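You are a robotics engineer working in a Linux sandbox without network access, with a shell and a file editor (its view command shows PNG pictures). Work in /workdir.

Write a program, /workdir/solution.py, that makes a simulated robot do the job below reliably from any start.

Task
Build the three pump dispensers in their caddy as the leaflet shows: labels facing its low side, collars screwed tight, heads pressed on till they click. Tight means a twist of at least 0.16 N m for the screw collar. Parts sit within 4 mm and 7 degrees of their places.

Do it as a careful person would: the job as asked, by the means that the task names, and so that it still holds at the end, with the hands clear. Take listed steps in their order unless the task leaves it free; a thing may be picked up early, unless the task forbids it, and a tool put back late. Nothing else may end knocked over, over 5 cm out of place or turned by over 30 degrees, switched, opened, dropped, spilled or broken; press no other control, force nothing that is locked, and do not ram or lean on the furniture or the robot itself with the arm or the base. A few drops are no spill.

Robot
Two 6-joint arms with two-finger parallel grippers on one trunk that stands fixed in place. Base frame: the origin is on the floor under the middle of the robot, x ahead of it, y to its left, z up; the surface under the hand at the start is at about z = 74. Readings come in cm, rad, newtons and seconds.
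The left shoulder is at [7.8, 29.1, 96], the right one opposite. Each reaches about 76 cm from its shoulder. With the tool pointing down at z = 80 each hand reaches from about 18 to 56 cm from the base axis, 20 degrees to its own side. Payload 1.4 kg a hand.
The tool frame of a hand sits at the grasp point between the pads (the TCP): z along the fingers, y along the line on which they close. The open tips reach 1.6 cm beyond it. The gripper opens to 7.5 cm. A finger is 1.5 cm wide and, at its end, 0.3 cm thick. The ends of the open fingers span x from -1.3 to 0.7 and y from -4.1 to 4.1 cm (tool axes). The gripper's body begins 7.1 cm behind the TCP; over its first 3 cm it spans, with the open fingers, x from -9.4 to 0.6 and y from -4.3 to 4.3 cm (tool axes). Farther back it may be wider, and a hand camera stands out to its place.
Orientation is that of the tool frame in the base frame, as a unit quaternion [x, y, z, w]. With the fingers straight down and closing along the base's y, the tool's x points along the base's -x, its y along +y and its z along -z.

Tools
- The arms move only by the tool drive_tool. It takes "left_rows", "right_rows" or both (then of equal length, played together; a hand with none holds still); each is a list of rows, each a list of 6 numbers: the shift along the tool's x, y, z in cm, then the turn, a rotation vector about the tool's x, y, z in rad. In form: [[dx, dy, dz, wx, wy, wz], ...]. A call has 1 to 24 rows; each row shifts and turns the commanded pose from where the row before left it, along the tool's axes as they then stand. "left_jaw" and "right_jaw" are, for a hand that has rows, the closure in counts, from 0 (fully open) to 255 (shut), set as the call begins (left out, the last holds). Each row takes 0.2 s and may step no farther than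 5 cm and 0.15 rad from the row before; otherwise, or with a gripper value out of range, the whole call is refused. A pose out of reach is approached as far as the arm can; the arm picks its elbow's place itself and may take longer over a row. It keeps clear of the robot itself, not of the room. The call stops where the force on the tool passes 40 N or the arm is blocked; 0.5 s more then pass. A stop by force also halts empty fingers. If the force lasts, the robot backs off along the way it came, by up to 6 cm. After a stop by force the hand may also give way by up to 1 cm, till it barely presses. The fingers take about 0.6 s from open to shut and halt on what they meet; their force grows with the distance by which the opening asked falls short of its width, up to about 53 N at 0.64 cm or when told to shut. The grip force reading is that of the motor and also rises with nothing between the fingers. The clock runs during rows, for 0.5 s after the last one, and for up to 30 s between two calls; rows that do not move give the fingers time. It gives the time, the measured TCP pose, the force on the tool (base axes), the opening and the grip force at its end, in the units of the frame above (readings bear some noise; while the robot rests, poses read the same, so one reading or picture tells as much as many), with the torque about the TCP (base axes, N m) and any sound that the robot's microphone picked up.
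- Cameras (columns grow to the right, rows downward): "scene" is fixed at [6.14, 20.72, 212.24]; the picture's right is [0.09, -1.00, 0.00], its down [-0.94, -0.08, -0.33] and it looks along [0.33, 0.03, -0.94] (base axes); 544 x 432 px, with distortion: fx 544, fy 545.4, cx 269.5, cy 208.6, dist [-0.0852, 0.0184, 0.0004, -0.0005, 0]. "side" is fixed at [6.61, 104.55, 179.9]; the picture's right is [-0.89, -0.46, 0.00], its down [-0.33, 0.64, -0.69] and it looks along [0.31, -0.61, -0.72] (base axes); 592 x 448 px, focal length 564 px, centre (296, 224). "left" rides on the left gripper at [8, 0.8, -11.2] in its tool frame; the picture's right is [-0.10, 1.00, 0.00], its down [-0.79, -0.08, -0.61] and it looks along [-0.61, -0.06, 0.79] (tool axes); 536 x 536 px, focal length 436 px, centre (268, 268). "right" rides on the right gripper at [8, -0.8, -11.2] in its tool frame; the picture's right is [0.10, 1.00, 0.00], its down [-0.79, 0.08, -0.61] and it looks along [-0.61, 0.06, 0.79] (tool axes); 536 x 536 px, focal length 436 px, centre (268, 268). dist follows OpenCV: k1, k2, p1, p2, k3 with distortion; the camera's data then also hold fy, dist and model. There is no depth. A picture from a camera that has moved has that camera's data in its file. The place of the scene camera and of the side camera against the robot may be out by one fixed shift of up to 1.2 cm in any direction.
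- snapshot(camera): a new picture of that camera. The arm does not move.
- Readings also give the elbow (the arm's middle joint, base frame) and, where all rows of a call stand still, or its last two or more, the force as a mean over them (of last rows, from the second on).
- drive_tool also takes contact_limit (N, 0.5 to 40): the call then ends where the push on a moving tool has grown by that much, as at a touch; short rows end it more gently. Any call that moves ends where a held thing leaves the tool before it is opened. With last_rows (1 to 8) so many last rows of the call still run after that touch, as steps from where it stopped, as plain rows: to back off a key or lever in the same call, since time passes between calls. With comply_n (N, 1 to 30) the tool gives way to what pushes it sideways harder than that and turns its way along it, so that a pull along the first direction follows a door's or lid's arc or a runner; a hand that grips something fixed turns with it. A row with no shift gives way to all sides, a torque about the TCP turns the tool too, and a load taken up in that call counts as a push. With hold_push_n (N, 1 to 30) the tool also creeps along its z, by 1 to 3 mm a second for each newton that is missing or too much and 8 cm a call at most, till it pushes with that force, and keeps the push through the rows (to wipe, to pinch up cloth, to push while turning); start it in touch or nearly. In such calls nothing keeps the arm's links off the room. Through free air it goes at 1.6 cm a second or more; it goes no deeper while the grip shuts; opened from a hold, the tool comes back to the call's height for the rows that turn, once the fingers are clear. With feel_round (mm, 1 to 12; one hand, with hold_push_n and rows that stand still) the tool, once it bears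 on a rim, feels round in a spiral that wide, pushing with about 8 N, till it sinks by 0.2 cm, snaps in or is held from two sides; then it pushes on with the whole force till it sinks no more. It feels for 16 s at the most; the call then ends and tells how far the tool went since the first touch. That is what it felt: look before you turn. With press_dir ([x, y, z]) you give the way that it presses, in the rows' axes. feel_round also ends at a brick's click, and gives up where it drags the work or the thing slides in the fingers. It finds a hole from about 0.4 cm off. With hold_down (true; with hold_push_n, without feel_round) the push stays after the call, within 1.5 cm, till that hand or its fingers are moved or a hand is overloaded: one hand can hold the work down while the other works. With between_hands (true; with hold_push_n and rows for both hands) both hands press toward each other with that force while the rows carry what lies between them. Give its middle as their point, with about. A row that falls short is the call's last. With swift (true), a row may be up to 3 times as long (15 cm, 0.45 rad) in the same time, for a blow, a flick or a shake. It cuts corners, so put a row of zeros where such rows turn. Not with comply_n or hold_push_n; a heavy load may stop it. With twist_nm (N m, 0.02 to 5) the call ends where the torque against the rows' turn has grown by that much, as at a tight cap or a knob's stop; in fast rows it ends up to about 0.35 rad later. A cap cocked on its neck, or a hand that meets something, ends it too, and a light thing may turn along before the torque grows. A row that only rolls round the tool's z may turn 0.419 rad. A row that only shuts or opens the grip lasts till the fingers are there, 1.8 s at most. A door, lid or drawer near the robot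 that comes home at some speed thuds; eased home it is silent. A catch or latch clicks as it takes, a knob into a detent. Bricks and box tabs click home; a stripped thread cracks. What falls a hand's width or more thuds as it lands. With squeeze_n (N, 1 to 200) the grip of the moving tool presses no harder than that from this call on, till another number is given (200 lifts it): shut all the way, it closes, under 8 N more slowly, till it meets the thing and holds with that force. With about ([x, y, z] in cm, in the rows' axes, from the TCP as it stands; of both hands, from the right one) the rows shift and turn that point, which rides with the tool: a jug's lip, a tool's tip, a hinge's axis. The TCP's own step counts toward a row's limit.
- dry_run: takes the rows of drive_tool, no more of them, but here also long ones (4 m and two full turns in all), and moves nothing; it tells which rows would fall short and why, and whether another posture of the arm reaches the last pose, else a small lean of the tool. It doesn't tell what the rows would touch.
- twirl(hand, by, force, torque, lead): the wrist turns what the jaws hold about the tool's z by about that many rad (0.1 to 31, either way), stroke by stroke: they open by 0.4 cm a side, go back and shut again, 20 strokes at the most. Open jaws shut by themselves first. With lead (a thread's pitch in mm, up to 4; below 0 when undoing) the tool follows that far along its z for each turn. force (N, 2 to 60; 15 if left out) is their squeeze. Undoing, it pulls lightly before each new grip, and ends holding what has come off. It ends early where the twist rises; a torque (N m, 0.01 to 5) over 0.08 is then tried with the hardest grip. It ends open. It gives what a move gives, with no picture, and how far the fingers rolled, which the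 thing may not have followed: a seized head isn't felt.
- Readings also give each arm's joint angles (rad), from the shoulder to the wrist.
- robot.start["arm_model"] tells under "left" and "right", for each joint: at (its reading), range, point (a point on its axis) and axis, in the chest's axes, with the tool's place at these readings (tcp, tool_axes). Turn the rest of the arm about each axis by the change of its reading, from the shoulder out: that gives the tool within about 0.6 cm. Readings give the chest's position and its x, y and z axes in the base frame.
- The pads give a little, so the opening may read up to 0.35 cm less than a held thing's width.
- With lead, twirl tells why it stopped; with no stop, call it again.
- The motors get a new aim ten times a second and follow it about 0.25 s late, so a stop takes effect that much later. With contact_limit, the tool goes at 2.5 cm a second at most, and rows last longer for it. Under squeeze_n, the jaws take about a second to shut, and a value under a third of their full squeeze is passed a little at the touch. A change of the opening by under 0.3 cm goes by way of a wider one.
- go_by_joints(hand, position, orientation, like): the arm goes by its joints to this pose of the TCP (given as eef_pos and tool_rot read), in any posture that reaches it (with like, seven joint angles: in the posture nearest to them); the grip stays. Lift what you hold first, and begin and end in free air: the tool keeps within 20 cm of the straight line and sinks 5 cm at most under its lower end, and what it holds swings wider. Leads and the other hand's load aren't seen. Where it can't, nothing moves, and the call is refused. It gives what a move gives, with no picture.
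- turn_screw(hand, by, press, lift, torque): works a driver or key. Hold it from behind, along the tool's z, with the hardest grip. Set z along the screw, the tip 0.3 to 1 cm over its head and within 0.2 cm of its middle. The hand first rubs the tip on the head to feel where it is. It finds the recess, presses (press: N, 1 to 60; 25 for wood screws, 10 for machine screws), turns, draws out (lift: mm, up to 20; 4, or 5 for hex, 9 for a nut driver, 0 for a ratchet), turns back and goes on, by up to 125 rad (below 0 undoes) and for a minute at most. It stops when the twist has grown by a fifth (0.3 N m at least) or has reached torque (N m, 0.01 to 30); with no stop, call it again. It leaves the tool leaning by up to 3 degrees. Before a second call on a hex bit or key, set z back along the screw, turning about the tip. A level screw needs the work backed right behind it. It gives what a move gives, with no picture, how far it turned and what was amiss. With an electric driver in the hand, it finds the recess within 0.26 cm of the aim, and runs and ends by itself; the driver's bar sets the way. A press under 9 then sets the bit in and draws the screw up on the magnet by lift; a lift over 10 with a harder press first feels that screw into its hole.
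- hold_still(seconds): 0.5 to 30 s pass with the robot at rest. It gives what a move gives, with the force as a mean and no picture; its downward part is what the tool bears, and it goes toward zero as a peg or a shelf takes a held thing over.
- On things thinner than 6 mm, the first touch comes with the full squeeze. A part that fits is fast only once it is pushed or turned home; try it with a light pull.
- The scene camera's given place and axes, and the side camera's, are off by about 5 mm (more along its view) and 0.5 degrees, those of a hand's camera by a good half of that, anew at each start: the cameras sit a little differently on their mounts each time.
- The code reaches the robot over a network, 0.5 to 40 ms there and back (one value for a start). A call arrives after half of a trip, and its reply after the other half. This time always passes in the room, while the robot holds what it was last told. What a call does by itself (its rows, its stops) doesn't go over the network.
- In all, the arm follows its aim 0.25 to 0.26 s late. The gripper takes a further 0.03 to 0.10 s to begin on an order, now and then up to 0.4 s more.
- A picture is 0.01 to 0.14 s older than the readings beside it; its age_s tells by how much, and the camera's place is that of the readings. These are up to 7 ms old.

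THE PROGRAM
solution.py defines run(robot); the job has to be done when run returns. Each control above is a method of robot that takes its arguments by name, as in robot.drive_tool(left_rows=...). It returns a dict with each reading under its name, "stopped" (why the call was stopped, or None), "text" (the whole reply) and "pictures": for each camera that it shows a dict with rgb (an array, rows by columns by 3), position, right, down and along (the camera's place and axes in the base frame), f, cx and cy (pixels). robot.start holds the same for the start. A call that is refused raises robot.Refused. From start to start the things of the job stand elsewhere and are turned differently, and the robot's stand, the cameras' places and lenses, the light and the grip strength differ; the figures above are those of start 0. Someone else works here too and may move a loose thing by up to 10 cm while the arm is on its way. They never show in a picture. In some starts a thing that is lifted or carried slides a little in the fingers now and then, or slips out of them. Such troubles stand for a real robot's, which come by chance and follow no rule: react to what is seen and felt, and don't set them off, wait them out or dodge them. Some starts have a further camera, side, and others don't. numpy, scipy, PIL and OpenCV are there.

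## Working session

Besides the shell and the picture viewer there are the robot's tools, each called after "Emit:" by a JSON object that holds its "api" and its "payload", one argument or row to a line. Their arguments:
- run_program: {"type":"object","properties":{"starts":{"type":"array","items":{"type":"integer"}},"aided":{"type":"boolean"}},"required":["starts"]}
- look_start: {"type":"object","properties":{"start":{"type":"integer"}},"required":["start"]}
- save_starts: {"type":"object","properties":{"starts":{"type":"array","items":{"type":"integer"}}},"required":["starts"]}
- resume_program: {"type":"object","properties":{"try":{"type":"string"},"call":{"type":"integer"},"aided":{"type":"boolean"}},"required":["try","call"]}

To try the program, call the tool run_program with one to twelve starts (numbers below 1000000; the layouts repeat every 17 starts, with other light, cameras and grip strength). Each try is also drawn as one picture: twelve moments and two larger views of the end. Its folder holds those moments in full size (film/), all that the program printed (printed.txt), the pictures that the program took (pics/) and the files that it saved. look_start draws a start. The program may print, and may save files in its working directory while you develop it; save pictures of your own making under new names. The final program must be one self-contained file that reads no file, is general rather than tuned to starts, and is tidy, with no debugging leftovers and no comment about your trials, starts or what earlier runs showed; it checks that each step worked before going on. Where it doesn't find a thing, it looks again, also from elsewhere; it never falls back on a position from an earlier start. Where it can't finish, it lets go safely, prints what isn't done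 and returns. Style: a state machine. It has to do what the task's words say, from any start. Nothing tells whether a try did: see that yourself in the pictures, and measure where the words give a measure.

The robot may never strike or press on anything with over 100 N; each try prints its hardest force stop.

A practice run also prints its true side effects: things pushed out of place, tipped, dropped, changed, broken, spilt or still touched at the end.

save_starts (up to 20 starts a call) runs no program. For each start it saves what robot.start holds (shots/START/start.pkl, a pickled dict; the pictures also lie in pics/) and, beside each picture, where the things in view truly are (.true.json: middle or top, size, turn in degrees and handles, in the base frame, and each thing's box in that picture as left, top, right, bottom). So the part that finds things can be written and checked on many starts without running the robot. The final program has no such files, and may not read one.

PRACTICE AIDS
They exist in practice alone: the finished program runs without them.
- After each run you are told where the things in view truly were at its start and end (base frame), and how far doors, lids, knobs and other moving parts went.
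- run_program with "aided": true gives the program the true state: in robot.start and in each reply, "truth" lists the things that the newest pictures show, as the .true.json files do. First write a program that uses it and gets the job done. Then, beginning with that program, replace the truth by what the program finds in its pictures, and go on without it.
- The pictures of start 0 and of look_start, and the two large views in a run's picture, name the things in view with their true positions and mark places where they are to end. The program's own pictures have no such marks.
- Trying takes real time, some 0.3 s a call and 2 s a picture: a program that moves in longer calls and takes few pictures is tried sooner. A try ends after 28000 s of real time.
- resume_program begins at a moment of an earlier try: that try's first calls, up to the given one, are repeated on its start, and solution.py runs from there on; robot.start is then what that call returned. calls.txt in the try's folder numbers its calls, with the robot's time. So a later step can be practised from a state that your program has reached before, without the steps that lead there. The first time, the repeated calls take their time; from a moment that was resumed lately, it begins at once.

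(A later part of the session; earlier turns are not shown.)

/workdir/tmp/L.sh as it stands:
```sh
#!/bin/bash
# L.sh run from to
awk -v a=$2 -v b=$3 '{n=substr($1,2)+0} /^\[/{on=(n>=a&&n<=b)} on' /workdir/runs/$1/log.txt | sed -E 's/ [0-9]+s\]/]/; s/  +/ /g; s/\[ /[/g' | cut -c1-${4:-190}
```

Emit:
{"api": "run_program", "payload": {
  "starts": [42,55,46,39],
  "aided": true
}}

```text
start 42: the program ran to its end; ended at 610 s after 402 calls; force stops 0; side effects: none; picture: runs/026_start42/film.png
truly, at the start (base frame, cm): caddy middle [59.7, 35.4, 77.1], turned -45.0 degrees; green bottle middle [34.4, 53.4, 80.1], turned 160.0 degrees; neck seal middle [52.0, 20.5, 74.6], turned -43.0 degrees; pump middle [60.0, -7.0, 82.4], turned -90.0 degrees; brown bottle middle [39.8, 44.3, 80.1], turned 86.0 degrees; neck seal middle [46.0, 19.2, 74.6], turned -108.0 degrees; pump middle [60.0, -13.0, 82.4], turned -90.0 degrees; blue bottle middle [34.9, 26.6, 80.1], turned -36.0 degrees; neck seal middle [35.1, 16.4, 74.6], turned 64.0 degrees; pump middle [60.0, -19.0, 82.4], turned -90.0 degrees; screw collar middle [51.9, 13.5, 75.1], turned 174.0 degrees; pump head middle [47.9, 3.3, 75.1], turned 11.0 degrees; screw collar middle [34.4, -21.9, 75.1], turned 54.0 degrees; pump head middle [49.3, -25.8, 75.1], turned -127.0 degrees; screw collar middle [41.0, -8.6, 75.1], turned -71.0 degrees; pump head middle [35.4, 7.1, 75.1], turned 106.0 degrees
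truly, at the end (base frame, cm): caddy middle [59.7, 35.4, 77.1], turned -45.0 degrees; green bottle middle [54.2, 40.9, 81.3], turned 135.0 degrees; neck seal middle [65.3, 29.9, 87.2], turned -2.0 degrees; pump middle [54.3, 40.9, 84.3], turned -18.0 degrees; brown bottle middle [59.6, 35.4, 81.3], turned 134.0 degrees; neck seal middle [59.6, 35.4, 87.2], turned -54.0 degrees; pump middle [59.7, 35.4, 84.3], turned 4.0 degrees; blue bottle middle [65.3, 29.9, 81.3], turned -45.0 degrees; pump middle [65.4, 29.9, 84.3], turned -44.0 degrees; screw collar middle [51.9, 13.5, 75.1], turned 174.0 degrees; pump head middle [47.9, 3.3, 75.1], turned 11.0 degrees; screw collar middle [34.4, -21.9, 75.1], turned 54.0 degrees; pump head middle [49.3, -25.8, 75.1], turned -127.0 degrees; screw collar middle [41.0, -8.6, 75.1], turned -71.0 degrees; pump head middle [35.4, 7.1, 75.1], turned 106.0 degrees; leaflet middle [85.0, 24.8, 87.3], turned -91.0 degrees
('[402]', 'Not done: collar of the green bottle, collar of the brown bottle, collar of the blue bottle, head of the green bottle, head of the brown bo setbacks 3

start 55: the program ran to its end; ended at 1053 s after 668 calls; force stops 0; side effects: none; picture: runs/026_start55/film.png
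truly, at the start (base frame, cm): caddy middle [39.9, 40.2, 77.1], turned 180.0 degrees; green bottle middle [39.1, 93.6, 80.1], turned 178.0 degrees; neck seal middle [29.8, 69.5, 74.6], turned 11.0 degrees; pump middle [50.0, 23.0, 82.4], turned -90.0 degrees; brown bottle middle [48.5, 53.9, 80.1], turned -69.0 degrees; neck seal middle [22.5, 32.3, 74.6], turned 48.0 degrees; pump middle [50.0, 17.0, 82.4], turned -90.0 degrees; blue bottle middle [56.7, 84.0, 80.1], turned -101.0 degrees; neck seal middle [38.0, 59.3, 74.6], turned 29.0 degrees; pump middle [50.0, 11.0, 82.4], turned -90.0 degrees; screw collar middle [23.7, 53.0, 75.1], turned -132.0 degrees; pump head middle [36.3, 28.1, 75.1], turned 111.0 degrees; screw collar middle [42.6, 8.7, 75.1], turned 66.0 degrees; pump head middle [23.7, 12.1, 75.1], turned 26.0 degrees; screw collar middle [35.2, 15.0, 75.1], turned -148.0 degrees; pump head middle [62.0, 17.9, 75.1], turned 171.0 degrees
truly, at the end (base frame, cm): caddy middle [39.9, 40.2, 77.1], turned 180.0 degrees; green bottle middle [47.8, 40.2, 81.3], turned -178.0 degrees; neck seal middle [40.0, 40.3, 87.2], turned -100.0 degrees; pump middle [40.0, 40.4, 84.3], turned -38.0 degrees; brown bottle middle [40.0, 40.3, 81.3], turned 0.0 degrees; neck seal middle [32.2, 40.1, 87.2], turned -148.0 degrees; pump middle [32.3, 40.1, 84.3], turned 73.0 degrees; blue bottle middle [32.1, 40.1, 81.3], turned 179.0 degrees; neck seal middle [47.8, 40.2, 87.2], turned -167.0 degrees; pump middle [47.9, 40.3, 84.3], turned -50.0 degrees; screw collar middle [23.7, 53.0, 75.1], turned -132.0 degrees; screw collar middle [42.6, 8.7, 75.1], turned 66.0 degrees; pump head middle [23.7, 12.1, 75.1], turned 26.0 degrees; screw collar middle [35.2, 15.0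, 75.1], turned -148.0 degrees; pump head middle [22.0, 64.1, 75.1], turned 0.0 degrees; leaflet middle [69.6, 54.2, 87.3], turned -92.0 degrees
('[668]', 'Not done: collar of the green bottle, collar of the brown bottle, collar of the blue bottle, head of the green bottle, head of the brown bo setbacks 5

start 46: the program ran to its end; ended at 805 s after 519 calls; force stops 0; side effects: none; picture: runs/026_start46/film.png
truly, at the start (base frame, cm): caddy middle [49.2, 22.8, 77.1], turned 112.0 degrees; green bottle middle [36.7, 31.0, 80.1], turned -171.0 degrees; neck seal middle [29.7, 32.0, 74.6], turned -146.0 degrees; pump middle [50.0, -7.0, 82.4], turned -90.0 degrees; brown bottle middle [40.7, 45.9, 80.1], turned -100.0 degrees; neck seal middle [43.3, 53.8, 74.6], turned -69.0 degrees; pump middle [50.0, -13.0, 82.4], turned -90.0 degrees; blue bottle middle [23.5, 38.6, 80.1], turned 111.0 degrees; neck seal middle [27.5, -4.2, 74.6], turned 51.0 degrees; pump middle [50.0, -19.0, 82.4], turned -90.0 degrees; screw collar middle [41.8, 7.0, 75.1], turned 90.0 degrees; pump head middle [37.4, 18.1, 75.1], turned 157.0 degrees; screw collar middle [21.6, -10.3, 75.1], turned -159.0 degrees; pump head middle [36.1, 2.4, 75.1], turned 87.0 degrees; screw collar middle [41.4, -3.6, 75.1], turned 83.0 degrees; pump head middle [29.2, 19.4, 75.1], turned 72.0 degrees
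truly, at the end (base frame, cm): caddy middle [49.2, 22.8, 77.1], turned 112.0 degrees; green bottle middle [52.2, 15.7, 81.3], turned 110.0 degrees; neck seal middle [52.3, 15.7, 87.2], turned 25.0 degrees; pump middle [52.3, 15.6, 84.3], turned -50.0 degrees; brown bottle middle [49.3, 22.9, 81.3], turned 111.0 degrees; neck seal middle [49.3, 22.9, 87.2], turned -114.0 degrees; pump middle [49.3, 22.9, 84.3], turned -115.0 degrees; blue bottle middle [46.2, 30.1, 81.3], turned 112.0 degrees; neck seal middle [46.2, 30.2, 87.2], turned 123.0 degrees; pump middle [46.2, 30.3, 84.3], turned -48.0 degrees; screw collar middle [41.8, 7.0, 75.1], turned 90.0 degrees; pump head middle [37.4, 18.1, 75.1], turned 157.0 degrees; screw collar middle [21.6, -10.3, 75.1], turned -159.0 degrees; pump head middle [36.1, 2.4, 75.1], turned 87.0 degrees; screw collar middle [41.4, -3.6, 75.1], turned 83.0 degrees; pump head middle [29.2, 19.4, 75.1], turned 72.0 degrees
('[519]', 'Not done: collar of the green bottle, collar of the brown bottle, collar of the blue bottle, head of the green bottle, head of the brown bo setbacks 5

start 39: the program ran to its end; ended at 763 s after 478 calls; force stops 0; side effects: none; picture: runs/026_start39/film.png
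truly, at the start (base frame, cm): caddy middle [45.9, 11.0, 77.1], turned -90.0 degrees; green bottle middle [49.2, 30.8, 80.1], turned 127.0 degrees; neck seal middle [31.3, 47.1, 74.6], turned -172.0 degrees; pump middle [55.0, -12.0, 82.4], turned -90.0 degrees; brown bottle middle [42.3, 54.4, 80.1], turned -13.0 degrees; neck seal middle [28.7, 13.7, 74.6], turned 56.0 degrees; pump middle [55.0, -18.0, 82.4], turned -90.0 degrees; blue bottle middle [51.3, 47.1, 80.1], turned -136.0 degrees; neck seal middle [31.6, 6.0, 74.6], turned 125.0 degrees; pump middle [55.0, -24.0, 82.4], turned -90.0 degrees; screw collar middle [34.3, 0.2, 75.1], turned 156.0 degrees; pump head middle [41.7, -21.7, 75.1], turned 37.0 degrees; screw collar middle [42.8, -14.5, 75.1], turned -41.0 degrees; pump head middle [36.3, -11.5, 75.1], turned -159.0 degrees; screw collar middle [59.3, 8.1, 75.1], turned -121.0 degrees; pump head middle [36.7, -33.4, 75.1], turned 75.0 degrees
truly, at the end (base frame, cm): caddy middle [45.9, 11.0, 77.1], turned -90.0 degrees; green bottle middle [45.8, 18.9, 81.3], turned 89.0 degrees; neck seal middle [45.7, 3.1, 87.2], turned 3.0 degrees; pump middle [46.0, 11.0, 84.3], turned -22.0 degrees; brown bottle middle [45.9, 11.0, 81.3], turned -85.0 degrees; pump middle [45.7, 18.9, 84.3], turned -50.0 degrees; blue bottle middle [45.8, 3.1, 81.3], turned 89.0 degrees; neck seal middle [46.0, 11.0, 87.2], turned 69.0 degrees; pump middle [45.7, 3.1, 84.3], turned -64.0 degrees; screw collar middle [34.3, 0.2, 75.1], turned 156.0 degrees; pump head middle [41.7, -21.7, 75.1], turned 37.0 degrees; screw collar middle [42.8, -14.5, 75.1], turned -41.0 degrees; pump head middle [36.3, -11.5, 75.1], turned -159.0 degrees; screw collar middle [43.7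, 34.1, 75.1], turned -83.0 degrees; pump head middle [36.7, -33.4, 75.1], turned 75.0 degrees; leaflet middle [79.3, 9.8, 87.3], turned -95.0 degrees
('[478]', 'Not done: collar of the green bottle, collar of the brown bottle, collar of the blue bottle, head of the green bottle, head of the brown bo setbacks 6
```

```bash
cd /workdir; for s in 42 55 46 39; do echo == $s; grep "PRINT\|TEXT\|== app" runs/026_start$s/log.txt | awk '/pump of/{p=1} p' | cut -c1-150; done; bash tmp/L.sh 026_start55 0 5 10 >/dev/null
```

```text
== 42
[212 450s] == approach pump of the green bottle left cost 3.27 tilt 60 pump [59.49 -7.7  85.99]  
[242 546s] PRINT pump of the green bottle: FORCED
[277 652s] == approach pump of the brown bottle left cost 4.04 tilt 65 pump [ 59.43 -13.71  86.01]  
[307 748s] PRINT pump of the brown bottle: FORCED
[341 862s] == approach pump of the blue bottle left cost 5.64 tilt 80 pump [ 59.46 -19.71  86.01]  
[369 957s] PRINT pump of the blue bottle: FORCED
[402 1070s] PRINT Not done: collar of the green bottle, collar of the brown bottle, collar of the blue bottle, head of the green bottle, head of the b
== 55
[234 518s] == approach pump of the green bottle left cost 0.91 tilt 25 pump [49.97 17.05 86.01]  
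[266 611s] PRINT pump of the green bottle: FORCED
[268 616s] TEXT None ['heard: thud']
[273 633s] PRINT pump of the green bottle: got no clear view of the seal
[309 742s] PRINT seal of the green bottle: no hand can take it
[311 757s] == approach seal of the green bottle left cost 2.85 tilt 30 pump [50.03 17.03 86.01]  
[325 789s] == approach seal of the green bottle left cost 2.13 tilt 177 seal [54.14 41.25 73.99] DRAG [55.33 48.15 73.99] 
[368 943s] == approach seal of the green bottle left cost 0.76 tilt -30 seal [54.1  45.65 73.99] RELAY [36. 54. 74.] 
[390 988s] == approach seal of the green bottle left cost 0.55 tilt 10 seal [36.04 54.09 74.  ]  
[425 1097s] == approach pump of the green bottle left cost 0.94 tilt 25 pump [49.99 11.02 86.01]  
[468 1211s] == approach pump of the brown bottle left cost 0.81 tilt 20 pump [49.97 23.03 86.  ]  
[501 1289s] PRINT pump of the brown bottle: FORCED
[535 1385s] == approach seal of the brown bottle left cost 0.43 tilt 5 seal [40.08 40.36 87.07]  
[567 1457s] == approach pump of the brown bottle left cost 0.79 tilt 20 pump [49.89 22.96 86.03]  
[609 1550s] == approach pump of the blue bottle left cost 0.79 tilt 20 pump [50.06 17.06 86.  ]  
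[635 1620s] PRINT pump of the blue bottle: FORCED
[668 1703s] PRINT Not done: collar of the green bottle, collar of the brown bottle, collar of the blue bottle, head of the green bottle, head of the b
== 46
[234 491s] == approach pump of the green bottle left cost 1.72 tilt 40 pump [49.86 -7.53 86.  ]  
[260 577s] PRINT pump of the green bottle: FORCED
[304 732s] == approach seal of the green bottle left cost 0.63 tilt 20 seal [52.75 14.84 87.24]  
[342 841s] == approach pump of the green bottle left cost 1.71 tilt 40 pump [49.85 -7.56 85.99]  
[380 960s] == approach pump of the brown bottle left cost 2.26 tilt 50 pump [ 49.81 -13.52  85.99]  
[389 976s] TEXT stopped in row 12 (left hand): the held thing left the tool; the commanded pose is now the measured one ['stopped in row 12 (left hand
[389 976s] PRINT pump of the brown bottle: the pump slipped out of the left hand
[396 985s] == approach pump of the brown bottle left cost 2.26 tilt 50 pump [ 49.83 -13.46  86.  ]  
[424 1077s] PRINT pump of the brown bottle: FORCED
[458 1184s] == approach pump of the blue bottle left cost 3.14 tilt 60 pump [ 49.75 -19.53  86.  ]  
[486 1264s] PRINT pump of the blue bottle: FORCED
[519 1370s] PRINT Not done: collar of the green bottle, collar of the brown bottle, collar of the blue bottle, head of the green bottle, head of the b
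== 39
[218 483s] == approach pump of the green bottle right cost 3.15 tilt 60 pump [ 55.47 -18.17  85.99]  
[250 582s] PRINT pump of the green bottle: FORCED
[293 728s] == approach pump of the brown bottle right cost 2.28 tilt 50 pump [ 55.52 -12.16  85.97]  
[318 807s] PRINT pump of the brown bottle: FORCED
[358 968s] == approach pump of the blue bottle right cost 1.59 tilt 40 pump [ 55.54 -24.14  85.98]  
[387 1055s] PRINT pump of the blue bottle: FORCED
[398 1122s] TEXT stopped in row 8 (right hand): the held thing left the tool; the commanded pose is now the measured one ['heard: thud, thud', 'stoppe
[398 1122s] PRINT pump of the blue bottle: the pump slipped out of the right hand
[406 1143s] PRINT pump of the blue bottle: got no clear view of the pump
[410 1156s] == approach pump of the blue bottle right cost 9.47 tilt 90 pump [ 55.26 -47.61  75.23]  
[415 1166s] == approach pump of the blue bottle right cost 12.13 tilt 90 pump [ 55.25 -47.6   75.25]  
[420 1176s] == approach pump of the blue bottle right cost 13.53 tilt 90 pump [ 55.29 -47.61  75.25]  
[423 1179s] PRINT pump of the blue bottle: a pose is out of reach of the right arm
[428 1186s] == approach pump of the blue bottle right cost 15.82 tilt 95 pump [ 56.89 -47.84  75.18]  
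[430 1190s] TEXT stopped in row 7 (right hand): the arm was blocked; the commanded pose is now the measured one ['stopped in row 7 (right hand): the a
[434 1197s] == approach pump of the blue bottle right cost 17.42 tilt 95 pump [ 56.78 -47.78  75.17]  
[478 1302s] PRINT Not done: collar of the green bottle, collar of the brown bottle, collar of the blue bottle, head of the green bottle, head of the b
```

```bash
cd /workdir && bash tmp/L.sh 026_start39 406 445 210 | head -70; cat src/p6_motion.py
```

```text
[406] look right 0.5s MISS pump
[406] PRINT pump of the blue bottle: got no clear view of the pump
[406] pump true [51.2 -48.4 74.9] yaw -76.0 tilt 85 err [-44.97 -27.37 0.03] dyaw -0.0 lean 85.3
[406] == recover pump of the blue bottle 
[406] == choose pump of the blue bottle 
[407] STAND from None pump true [51.2 -48.4 74.9] yaw -76.0 tilt 85 err [0.51 0.03 0.01] dyaw 0.0 lean 85.0
[407] look scene 1.4s cad0.40 MISS seal
[408] look side 0.2s 
[410] POISE 0.00 -> 1.00 pump true [51.2 -48.4 74.9] yaw -76.0 tilt 85 err [0.55 0.02 0.02] dyaw -0.0 lean 85.1
[410] look right 0.2s pum0.96
[410] == approach pump of the blue bottle right cost 9.47 tilt 90 pump [55.26 -47.61 75.23] 
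[411] jaws (3.8899999999999997,) 3.9 0.1
[413] look right 0.5s fin0.99 fin1.00 MISS pump
[413] pump true [51.2 -48.4 74.9] yaw -76.0 tilt 85 err [0.55 0.02 0.02] dyaw 0.0 lean 85.1 Q-1.00/1.73 
[413] == choose pump of the blue bottle 
[414] look scene 0.5s cad0.40 MISS seal
[415] look side 0.2s 
[415] == approach pump of the blue bottle right cost 12.13 tilt 90 pump [55.25 -47.6 75.25] 
[416] jaws (3.8899999999999997,) 3.9 0.1
[418] look right 0.5s fin0.99 fin1.00 MISS pump
[418] pump true [51.2 -48.4 74.9] yaw -76.0 tilt 85 err [0.53 0.08 0.05] dyaw 0.0 lean 85.3 Q-1.00/1.56 
[418] == choose pump of the blue bottle 
[419] look scene 0.7s cad0.42 MISS seal
[420] look side 0.2s 
[420] == approach pump of the blue bottle right cost 13.53 tilt 90 pump [55.29 -47.61 75.25] 
[421] jaws (3.8899999999999997,) 3.9 0.1
[423] STAND from [55.29 -47.61 75.25] pump true [51.2 -48.4 74.9] yaw -76.0 tilt 85 err [2.32 -0.41 0.01] dyaw -0.0 lean 85.0
[423] POISE 0.00 -> 1.00 pump true [51.2 -48.4 74.9] yaw -76.0 tilt 85 err [2.21 -0.38 0.02] dyaw -0.0 lean 85.1
[423] look right 0.6s fin0.99 fin1.00 pum0.95
[423] pump true [51.2 -48.4 74.9] yaw -76.0 tilt 85 err [2.21 -0.38 0.02] dyaw -0.0 lean 85.1 Q0.95/1.88 
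[423] == grasp pump of the blue bottle 
[423] Traceback (most recent call last):
 File "solution.py", line 2268, in step
 self.state = self.state()
 ~~~~~~~~~~^^
 File "solution.py", line 2541, in grasp
 self.close_in(arm, part, grip)
 ~~~~~~~~~~~~~^^^^^^^^^^^^^^^^^
 File "solution.py", line 2509, in close_in
 arm.glide(part.T @ near)
 ~~~~~~~~~^^^^^^^^^^^^^^^
 File "solution.py", line 1739, in glide
 self.follow(self.line(goal, step))
 ~~~~~~~~~^^^^^^^^^^^^
 File "solution.py", line 1736, in line
 return self.postures(np.array([blend(start, goal, share) for share in shares]))
 ~~~~~~~~~~~~~^^^^^^^^^^^^^^^^^^^^^^^^^^^^^^^^^^^^^^^^^^^^^^^^^^^^^^^^^^^
 File "solution.py", line 1728, in postures
 raise OutOfReach('a pose is out of reach of the %s arm' % self.side)
<run_path>.OutOfReach: a pose is out of reach of the right arm

[423] PRINT pump of the blue bottle: a pose is out of reach of the right arm
[423] pump true [51.2 -48.4 74.9] yaw -76.0 tilt 85 err [2.21 -0.38 0.02] dyaw -0.0 lean 85.1
[423] == recover pump of the blue bottle 
[425] jaws (3.9,) 3.9 0.0
[426] == choose pump of the blue bottle 
[427] look scene 0.5s cad0.43 MISS seal
[428] look side 0.3s pum0.49
[428] == approach pump of the blue bottle right cost 15.82 tilt 95 pump [56.89 -47.84 75.18] 
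[429] jaws (3.8899999999999997,) 3.9 0.0
[430] TEXT stopped in row 7 (right hand): the arm was blocked; the commanded pose is now the measured one ['stopped in row 7 (right hand): the arm was blocked; the commanded pose is now the measured one']
[432] look right 0.4s fin0.99 fin0.94 MISS pump
[432] pump true [51.2 -48.4 74.9] yaw -76.0 tilt 85 err [2.21 -0.26 -0.15] dyaw 0.0 lean 83.1 Q-1.00/1.72 
[432] == choose pump of the blue bottle 
[433] look scene 0.7s cad0.43 MISS seal
[434] look side 0.2s pum0.47
[434] == approach pump of the blue bottle right cost 17.42 tilt 95 pump [56.78 -47.78 75.17] 
[435] jaws (3.8899999999999997,) 3.9 0.1
[438] look right 0.1s fin0.99 fin1.00 pum0.45
[438] pump true [51.2 -48.4 74.9] yaw -76.0 tilt 85 err [1.91 -0.08 -0.12] dyaw 0.0 lean 83.5 Q0.45/1.43 


# ------------------------------------------------------------------------------------ motion

# How far each joint may come to rest from its aim, and how they do so together in a straight arm.
SCATTER = np.array([1.5, 2.5, 5, 4, 1.5, 3]) * 1e-3
STRETCHED = np.array([0, -.02, .04, -.02, 0, 0])
LEVERS = np.array([55., 55, 50, 27, 22, 14])
SUBSETS = np.array(list(itertools.product((0., 1.), repeat=6)))
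FAR = 6.
FINGER_BALLS = np.array([
    (.1, .15, 1.2, .35), (0, .3, .3, .5), (-1, .3, .3, .5), (0, .4, -.8, .55), (-1.3, .4, -.8, .6),
    (-2.3, .4, -1.2, .6), (-.2, .7, -2.3, .8), (-1.7, .7, -2.3, .8), (-3.2, .6, -2.6, .8),
    (-.5, 1.1, -4, 1.1), (-2.5, 1.1, -4, 1.1), (-4.6, 1, -4.3, 1.1), (-.8, 1.4, -6, 1.4),
    (-3.2, 1.4, -6, 1.4), (-5.6, 1.4, -6, 1.4), (-8, 1.4, -6.3, 1.4)])
PALM_BALLS = np.array([(x, y, -8.3, 1.9) for x in (-8, -4.4, -.8) for y in (-3, 0, 3)]
                      + [(-4.4, 0, -12, 3.2), (2, 0, -12.3, 1.8), (5.3, 0, -12.3, 1.8),
                         (9, 0, -12, 2.7)])


def shape_balls(shape, T):
    """Rows of centre and radius of balls that roughly fill a shape at T."""
    balls = []
    for piece in shape.pieces:
        long = piece.half.argmax()
        radius = max(.5, 1.15 * np.delete(piece.half, long).max())
        span = max(0., piece.half[long] - .7 * radius)
        for along in np.linspace(-span, span, 1 + min(5, math.ceil(2 * span / radius))):
            balls.append((*apply(T, piece.middle + along * EYE[long]), radius))
    return np.array(balls)


def hand_balls(opening, loads=()):
    """Balls of the hand and of loads (shape, pose), in the tool's frame."""
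    finger = FINGER_BALLS + (0, opening / 2, 0, 0)
    return np.vstack([finger, finger * (1, -1, 1, 1), PALM_BALLS,
                      *(shape_balls(shape, T) for shape, T in loads)])


def carried(T, balls):
    """Centres of a hand's balls at each of its poses."""
    return balls[:, :3] @ np.swapaxes(T[:, :3, :3], 1, 2) + T[:, None, :3, 3]


def within_limits(q, margin=.04):
    return np.all((q > LOWEST + margin) & (q < HIGHEST - margin), -1)


def ball_gaps(centres, radii, others, other_radii):
    """Least gap between two sets of balls, for each posture."""
    squares = ((centres ** 2).sum(-1)[..., :, None] + (others ** 2).sum(-1)[..., None, :]
               - 2 * centres @ np.swapaxes(others, -1, -2))
    return (np.sqrt(abs(squares)) - radii[:, None] - other_radii).min((-1, -2))


class Room:
    """What one arm has to keep clear of. A lower floor lets it come closer to the table."""

    def __init__(self, arm, ignore=(), other_arm=True, floor=TABLE):
        self.arm, self.tool, self.floor, world = arm, arm.tool, floor, arm.world
        self.blocks = [(piece, inverse(T), apply(T, piece.middle), 1.5 * (thing is world.trunk))
                       for thing in [*world.things, world.trunk]
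                       if thing.located and thing.root() is not self.tool and thing not in ignore
                       for T in [thing.T] for piece in thing.shape.blocks]
        self.other = None
        if other_arm:
            hand = hand_balls(arm.other.tool.opening)
            centres, radii = arm.other.tool.balls
            self.other = (np.vstack([centres, apply(arm.other.tool.T, hand[:, :3])]),
                          np.r_[radii, hand[:, 3]])

    def clearance(self, q, hand):
        """Least gap, up to FAR, for postures (n, 6) and the hand's balls. Below 0: they touch."""
        gaps = np.full(len(q), -FAR)
        valid = within_limits(q, -.02)
        if not valid.any():
            return gaps
        T = self.tool.pose_at(q[valid])
        arm, arm_radii = self.tool.arm_balls(q[valid])
        outer = carried(T, hand)
        centres, radii = np.hstack([arm[:, 2:], outer]), np.r_[arm_radii[2:], hand[:, 3]]
        points, sizes = centres.reshape(-1, 3), np.tile(radii, len(T))
        free = np.minimum(points[:, 2] - self.floor - sizes, FAR)
        squares = (points ** 2).sum(1)
        for piece, back, middle, bonus in self.blocks:
            near = np.flatnonzero(squares - 2 * points @ middle + middle @ middle
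                                  < (piece.radius + FAR + 4) ** 2)
            if len(near):
                free[near] = np.minimum(free[near], piece.distance(apply(back, points[near]))
                                        - sizes[near] + bonus)
        free = np.minimum(free.reshape(len(T), -1).min(1), self.arm.trunk_gaps(q[valid], hand))
        if self.other:
            free = np.minimum(free, ball_gaps(centres, radii, *self.other) - 1)
        own = ball_gaps(outer, hand[:, 3], arm[:, :11], arm_radii[:11])
        gaps[valid] = np.where(own < 0, np.minimum(own, free), free)
        return gaps


class Route:
    """Searches for a way between two postures by straight legs in the joints' space."""

    def __init__(self, arm, goal, margin, steady):
        self.tool, self.random, self.margin, self.steady = arm.tool, arm.random, margin, steady
        self.room, self.hand, self.loaded = Room(arm), arm.balls(), bool(arm.load)
        self.ends = np.array([arm.tool.q, goal])
        self.poses = self.tool.pose_at(self.ends)
        self.gaps = self.room.clearance(self.ends, self.hand)

    def allows(self, q):
        """The margin holds everywhere but near the two ends, where the gap may only grow.

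        A load stays over the table.
        """
        T = self.tool.pose_at(q)
        away = norm(T[:, None, :3, 3] - self.poses[:, :3, 3], axis=2)
        needed = np.minimum((self.gaps - .2 + .2 * away).min(1), self.margin)
        allowed = self.room.clearance(q, self.hand) >= needed
        if self.loaded:
            allowed &= T[:, 0, 3] > min(24, self.poses[:, 0, 3].min() - 2)
        if self.steady:
            up = self.poses[:, 2, :3]
            allowed &= (T[:, 2, :3] @ up.T).max(1) > min(.95, up[0] @ up[1])
        return allowed

    def joins(self, a, b):
        shares = np.linspace(0, 1, 3 + int(norm((b - a) * LEVERS) / 1.3))[1:-1, None]
        return self.allows(a + shares * (b - a)).all()

    def stops(self, count):
        """Free postures on the way, the shortest detours first."""
        random, (start, goal) = self.random, self.ends
        shares = np.clip(random.uniform(-.3, 1.3, (count, 1)), 0, 1)
        sizes = random.uniform(.1, 1, (count, 1))
        middles = start + shares * (goal - start)
        T = self.tool.pose_at(middles)
        T[::2] = [blend(*self.poses, share) for share in shares[::2, 0]]
        T[:, :3, 3] += sizes * (random.normal(0, 10, (count, 3)) + 18 * UP)
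        q = np.vstack([self.tool.joints_for(T), middles + sizes * random.normal(0, .5, (count, 6))])
        q = q[within_limits(q)]
        q = q[self.allows(q)]
        return q[np.argsort(norm((q[:, None] - self.ends) * LEVERS, axis=2).sum(1))]

    def find(self):
        start, goal = self.ends
        if self.joins(start, goal):
            return [goal]
        outward, inward = [], []
        stops = self.stops(400)
        for q in [*stops[:90:3], *stops[90::8]]:
            first, last = self.joins(start, q), self.joins(q, goal)
            if first and last:
                return [q, goal]
            outward += [q] * bool(first)
            inward += [q] * bool(last)
        pairs = list(itertools.product(outward, inward))
        for k in self.random.permutation(len(pairs))[:120]:
            if self.joins(*pairs[k]):
                return [*pairs[k], goal]
        return None


class Arm:
    """Drives one hand. It keeps the commanded posture and learns how far the joints trail it."""

    def __init__(self, world, side):
        self.world, self.side, self.tool = world, side, world.tools[side]
        self.random = np.random.default_rng(0)
        self.other = self.reply = None
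        self.sounds, self.caution = '', 0.
        self.aim, self.adrift = read_joints(world.robot.start, side), False
        self.trail = np.c_[np.zeros(6), FRICTION]
        self.trail_doubt = np.tile(np.diag([.004, .003]) ** 2, (6, 1, 1))

    @property
    def load(self):
        return next((t for t in self.world.things if t.located and t.parent is self.tool), None)

    @property
    def force(self):
        return np.array(self.reply[self.side + '_force'])

    def balls(self):
        loads = [(self.load.shape, self.load.local())] if self.load else []
        return hand_balls(self.tool.opening, loads)

    def view_from(self, q):
        picture, camera = self.world.robot.start['pictures'][self.side], self.world.cameras[self.side]
        return View(picture, self.tool.pose_at(q) @ camera.local())

    def trunk_gaps(self, q, hand):
        """The robot keeps a hand off its trunk by the commanded pose, not by the true one."""
        T, gaps = forward(self.tool.sign, q + self.trail[:, 0]), np.full(len(q), FAR)
        near = np.flatnonzero(T[:, 0, 3] < 42)
        if len(near):
            points = carried(T[near], hand).reshape(-1, 3)
            away = np.min([piece.distance(points) for piece in TRUNK.pieces], 0)
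            gaps[near] = np.minimum((away.reshape(len(near), -1) - hand[:, 3]).min(1) + .5, FAR)
        return gaps

    def read(self, reply):
        self.reply, q = reply, read_joints(reply, self.side)
        self.tool.update(q, self.aim - q, reply[self.side + '_opening'])

    def command(self, aims, **options):
        """Plays commanded postures, one to a row. Gives the reason if the robot stopped."""
        steps = []
        for aim in aims:
            before = steps[-1] if steps else self.aim
            distance, angle = gap(*forward(self.tool.sign, np.array([before, aim])))
            count = 1 + int(max(distance / 4.5, angle / .135))
            steps += [before + (aim - before) * (k + 1) / count for k in range(count)]
        for first in range(0, len(steps), 24):
            part = np.clip([self.aim, *steps[first:first + 24]], LOWEST + .003, HIGHEST - .003)
            T = forward(self.tool.sign, np.vstack([self.aim, part[1:]]))
            moves = inverse(T[:-1]) @ T[1:]
            rows = np.c_[moves[:, :3, 3], rotvec(moves[:, :3, :3])]
            reply = self.world.robot.drive_tool(**{self.side + '_rows': rows.tolist()}, **options)
            self.aim = read_joints(reply, self.side) if reply['stopped'] else part[-1]
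            self.read(reply)
            self.other.read(reply)
            self.sounds += str(reply.get('heard') or '')
            short = 'out of reach' in reply['text']
            if short and not reply['stopped']:
                self.aim = self.tool.q + self.trail[:, 0]
            self.adrift |= short or bool(reply['stopped'])
            load = self.load
            if load and self.tool.opening < .6:
                self.world.lose(load)
                raise Slip('the %s slipped out of the %s hand' % (load.kind, self.side))
            if short:
                raise Setback('the %s arm fell short of its aim' % self.side)
            if 'leant on' in reply['text']:
                return 'it touched something'
            if reply['stopped']:
                return reply['stopped']
        return None

    def lead(self, path):
        """Commands for a path, each joint ahead by as much as it trails, and the ways they go."""
        last, aims, ways = self.tool.q, [self.aim], np.zeros(6)
        for q in path:
            moving = abs(q - last) > 6e-4
            ways, last = np.where(moving, np.sign(q - last), ways), np.where(moving, q, last)
            aims.append(np.where(moving, q + self.trail[:, 0] + ways * self.trail[:, 1], aims[-1]))
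        return aims[1:] + aims[-1:], ways

    def follow(self, path):
        """Goes along postures through free air."""
        start = self.tool.q
        for _ in range(3):
            aims, ways = self.lead(path)
            stopped = self.command(aims)
            if not stopped:
                return self.learn(ways, norm(self.tool.q - start))
            self.caution = min(self.caution + .3, 1.5)
            if norm(self.force) > 8 or 'blocked;' not in stopped:
                break
            path = path[norm((np.array(path) - self.tool.q) * LEVERS, axis=1).argmin():]
        raise Setback('the %s arm was stopped: %s' % (self.side, stopped))

    def work(self, path, **options):
        """Goes along postures in touch with something."""
        return self.command(self.lead(path)[0], **options)

    def learn(self, ways, travel):
        """Kalman filter for each joint's sag and friction, from how far it trailed in free air."""
        lag = self.aim - self.tool.q
        self.trail_doubt += np.diag([.001 + .003 * min(travel, 1), .0003]) ** 2
        for j in np.flatnonzero(ways):
            row, doubt = np.array([1, ways[j]]), self.trail_doubt[j]
            gain = doubt @ row / (row @ doubt @ row + SCATTER[j] ** 2)
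            self.trail[j] += gain * np.clip(lag[j] - row @ self.trail[j], -.012, .012)
            doubt -= np.outer(gain, row @ doubt)
        if (abs(lag) > 2 * FRICTION + .04).any() and norm(self.force) > 12:
            self.relax()
            raise Setback('the %s arm is held back' % self.side)
        self.adrift |= bool((abs(lag) > 2 * FRICTION + .06).any())

    def relax(self):
        """Takes the load off the joints."""
        self.command([self.tool.q + self.trail[:, 0]])

    def jaws(self, opening, squeeze=200):
        counts = np.interp(opening, (0, .99, 2.19, 4., 5.7, 7.5), (255, 220, 180, 120, 60, 0))
        self.command([self.aim] * 2, **{self.side + '_jaw': int(counts)}, squeeze_n=squeeze)

    def regain(self):
        """After a stop the commanded pose isn't known: this sets it anew. Needs free air."""
        aim = np.clip(self.tool.q + self.trail[:, 0], LOWEST + .01, HIGHEST - .01)
        T = forward(self.tool.sign, aim)
        reply = self.world.robot.go_by_joints(
            hand=self.side, position=T[:3, 3].tolist(),
            orientation=Rotation.from_matrix(T[:3, :3]).as_quat().tolist(),
            like=np.insert(aim, 2, 0).tolist())
        self.aim, self.adrift = aim, False
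        self.read(reply)

    def route(self, goal):
        """Stops on a way to a posture. A load stays upright if it can, and a bottle always."""
        load = self.load
        for margin, steady in ((2., load), (1.6, load), (1.2, load and load.kind in COLOURS)):
            stops = Route(self, goal, margin + self.caution + 2 * self.tool.doubt(), steady).find()
            if stops:
                return stops
        raise Setback('found no free way for the %s arm' % self.side)

    def travel(self, goal):
        """Goes round all obstacles to a posture."""
        if self.adrift:
            self.regain()
        stops = self.route(goal)
        path = []
        for a, b in zip([self.tool.q, *stops], stops):
            count = 1 + int(norm((b - a) * LEVERS) / (3.5 if self.load else 5.))
            shares = np.linspace(0, 1, count + 1)[1:]
            path += [a + share * (b - a) for share in (shares + np.sin(shares * math.pi / 2) ** 2) / 2]
        self.follow(path)

    def postures(self, poses):
        q = self.tool.joints_for(poses, .5)
        gaps = self.trunk_gaps(np.reshape(q, (-1, 6)), hand_balls(self.tool.opening))
        if not within_limits(q, .003).all() or gaps[-1] < .2:
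            raise OutOfReach('a pose is out of reach of the %s arm' % self.side)
        return q

    def line(self, goal, step):
        """Postures along the straight way to a pose."""
        start = self.tool.T
        distance, angle = gap(start, goal)
        shares = np.linspace(0, 1, 2 + int(max(distance, 25 * angle) / step))[1:]
        return self.postures(np.array([blend(start, goal, share) for share in shares]))

    def glide(self, goal, step=1.5):
        self.follow(self.line(goal, step))

    def retreat(self, goal):
        """Glides toward a pose as far as that is in reach."""
        for share in (1, .7, .4):
            with contextlib.suppress(OutOfReach):
                return self.glide(blend(self.tool.T, goal, share), 1.2)

    def step_toward(self, goal, point, slack):
        """The move of some joints that should leave the least error, and the error as it is now.

        point is in the tool's frame. slack holds the errors that count as 1: its shifts and turns.
        """
        T = self.tool.T
        error = np.r_[apply(goal, point) - apply(T, point), rotvec(goal[:3, :3] @ T[:3, :3].T)]
        error, J = error / slack, self.tool.twists(apply(T, point)) / slack[:, None]
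        A = J * SUBSETS[:, None]
        moves = np.linalg.solve(np.swapaxes(A, 1, 2) @ A + 20 * np.eye(6), (error @ A)[..., None])
        left = ((error - (A @ moves)[..., 0]) ** 2).sum(1) + ((A * SCATTER) ** 2).sum((1, 2))
        left += ((A @ STRETCHED * ramp(self.tool.q[2], 1., .5)) ** 2).sum(1)
        return moves[1 + left[1:].argmin(), :, 0], norm(error)

    def settle(self, goal, point, slack, tries=7):
        """Creeps up on a pose. Gives the error that is left, as a multiple of the slack."""
        for attempt in range(tries + 1):
            move, error = self.step_toward(goal, point, slack)
            if error < 1 + .08 * attempt or attempt == tries:
                return error
            self.follow([self.tool.q + share * move for share in (.6, 1)])

    def strain(self, point, push):
        """By how much the joints give way when that point pushes down."""
        return -push * self.tool.twists(point)[2] / 100 / STIFFNESS
```

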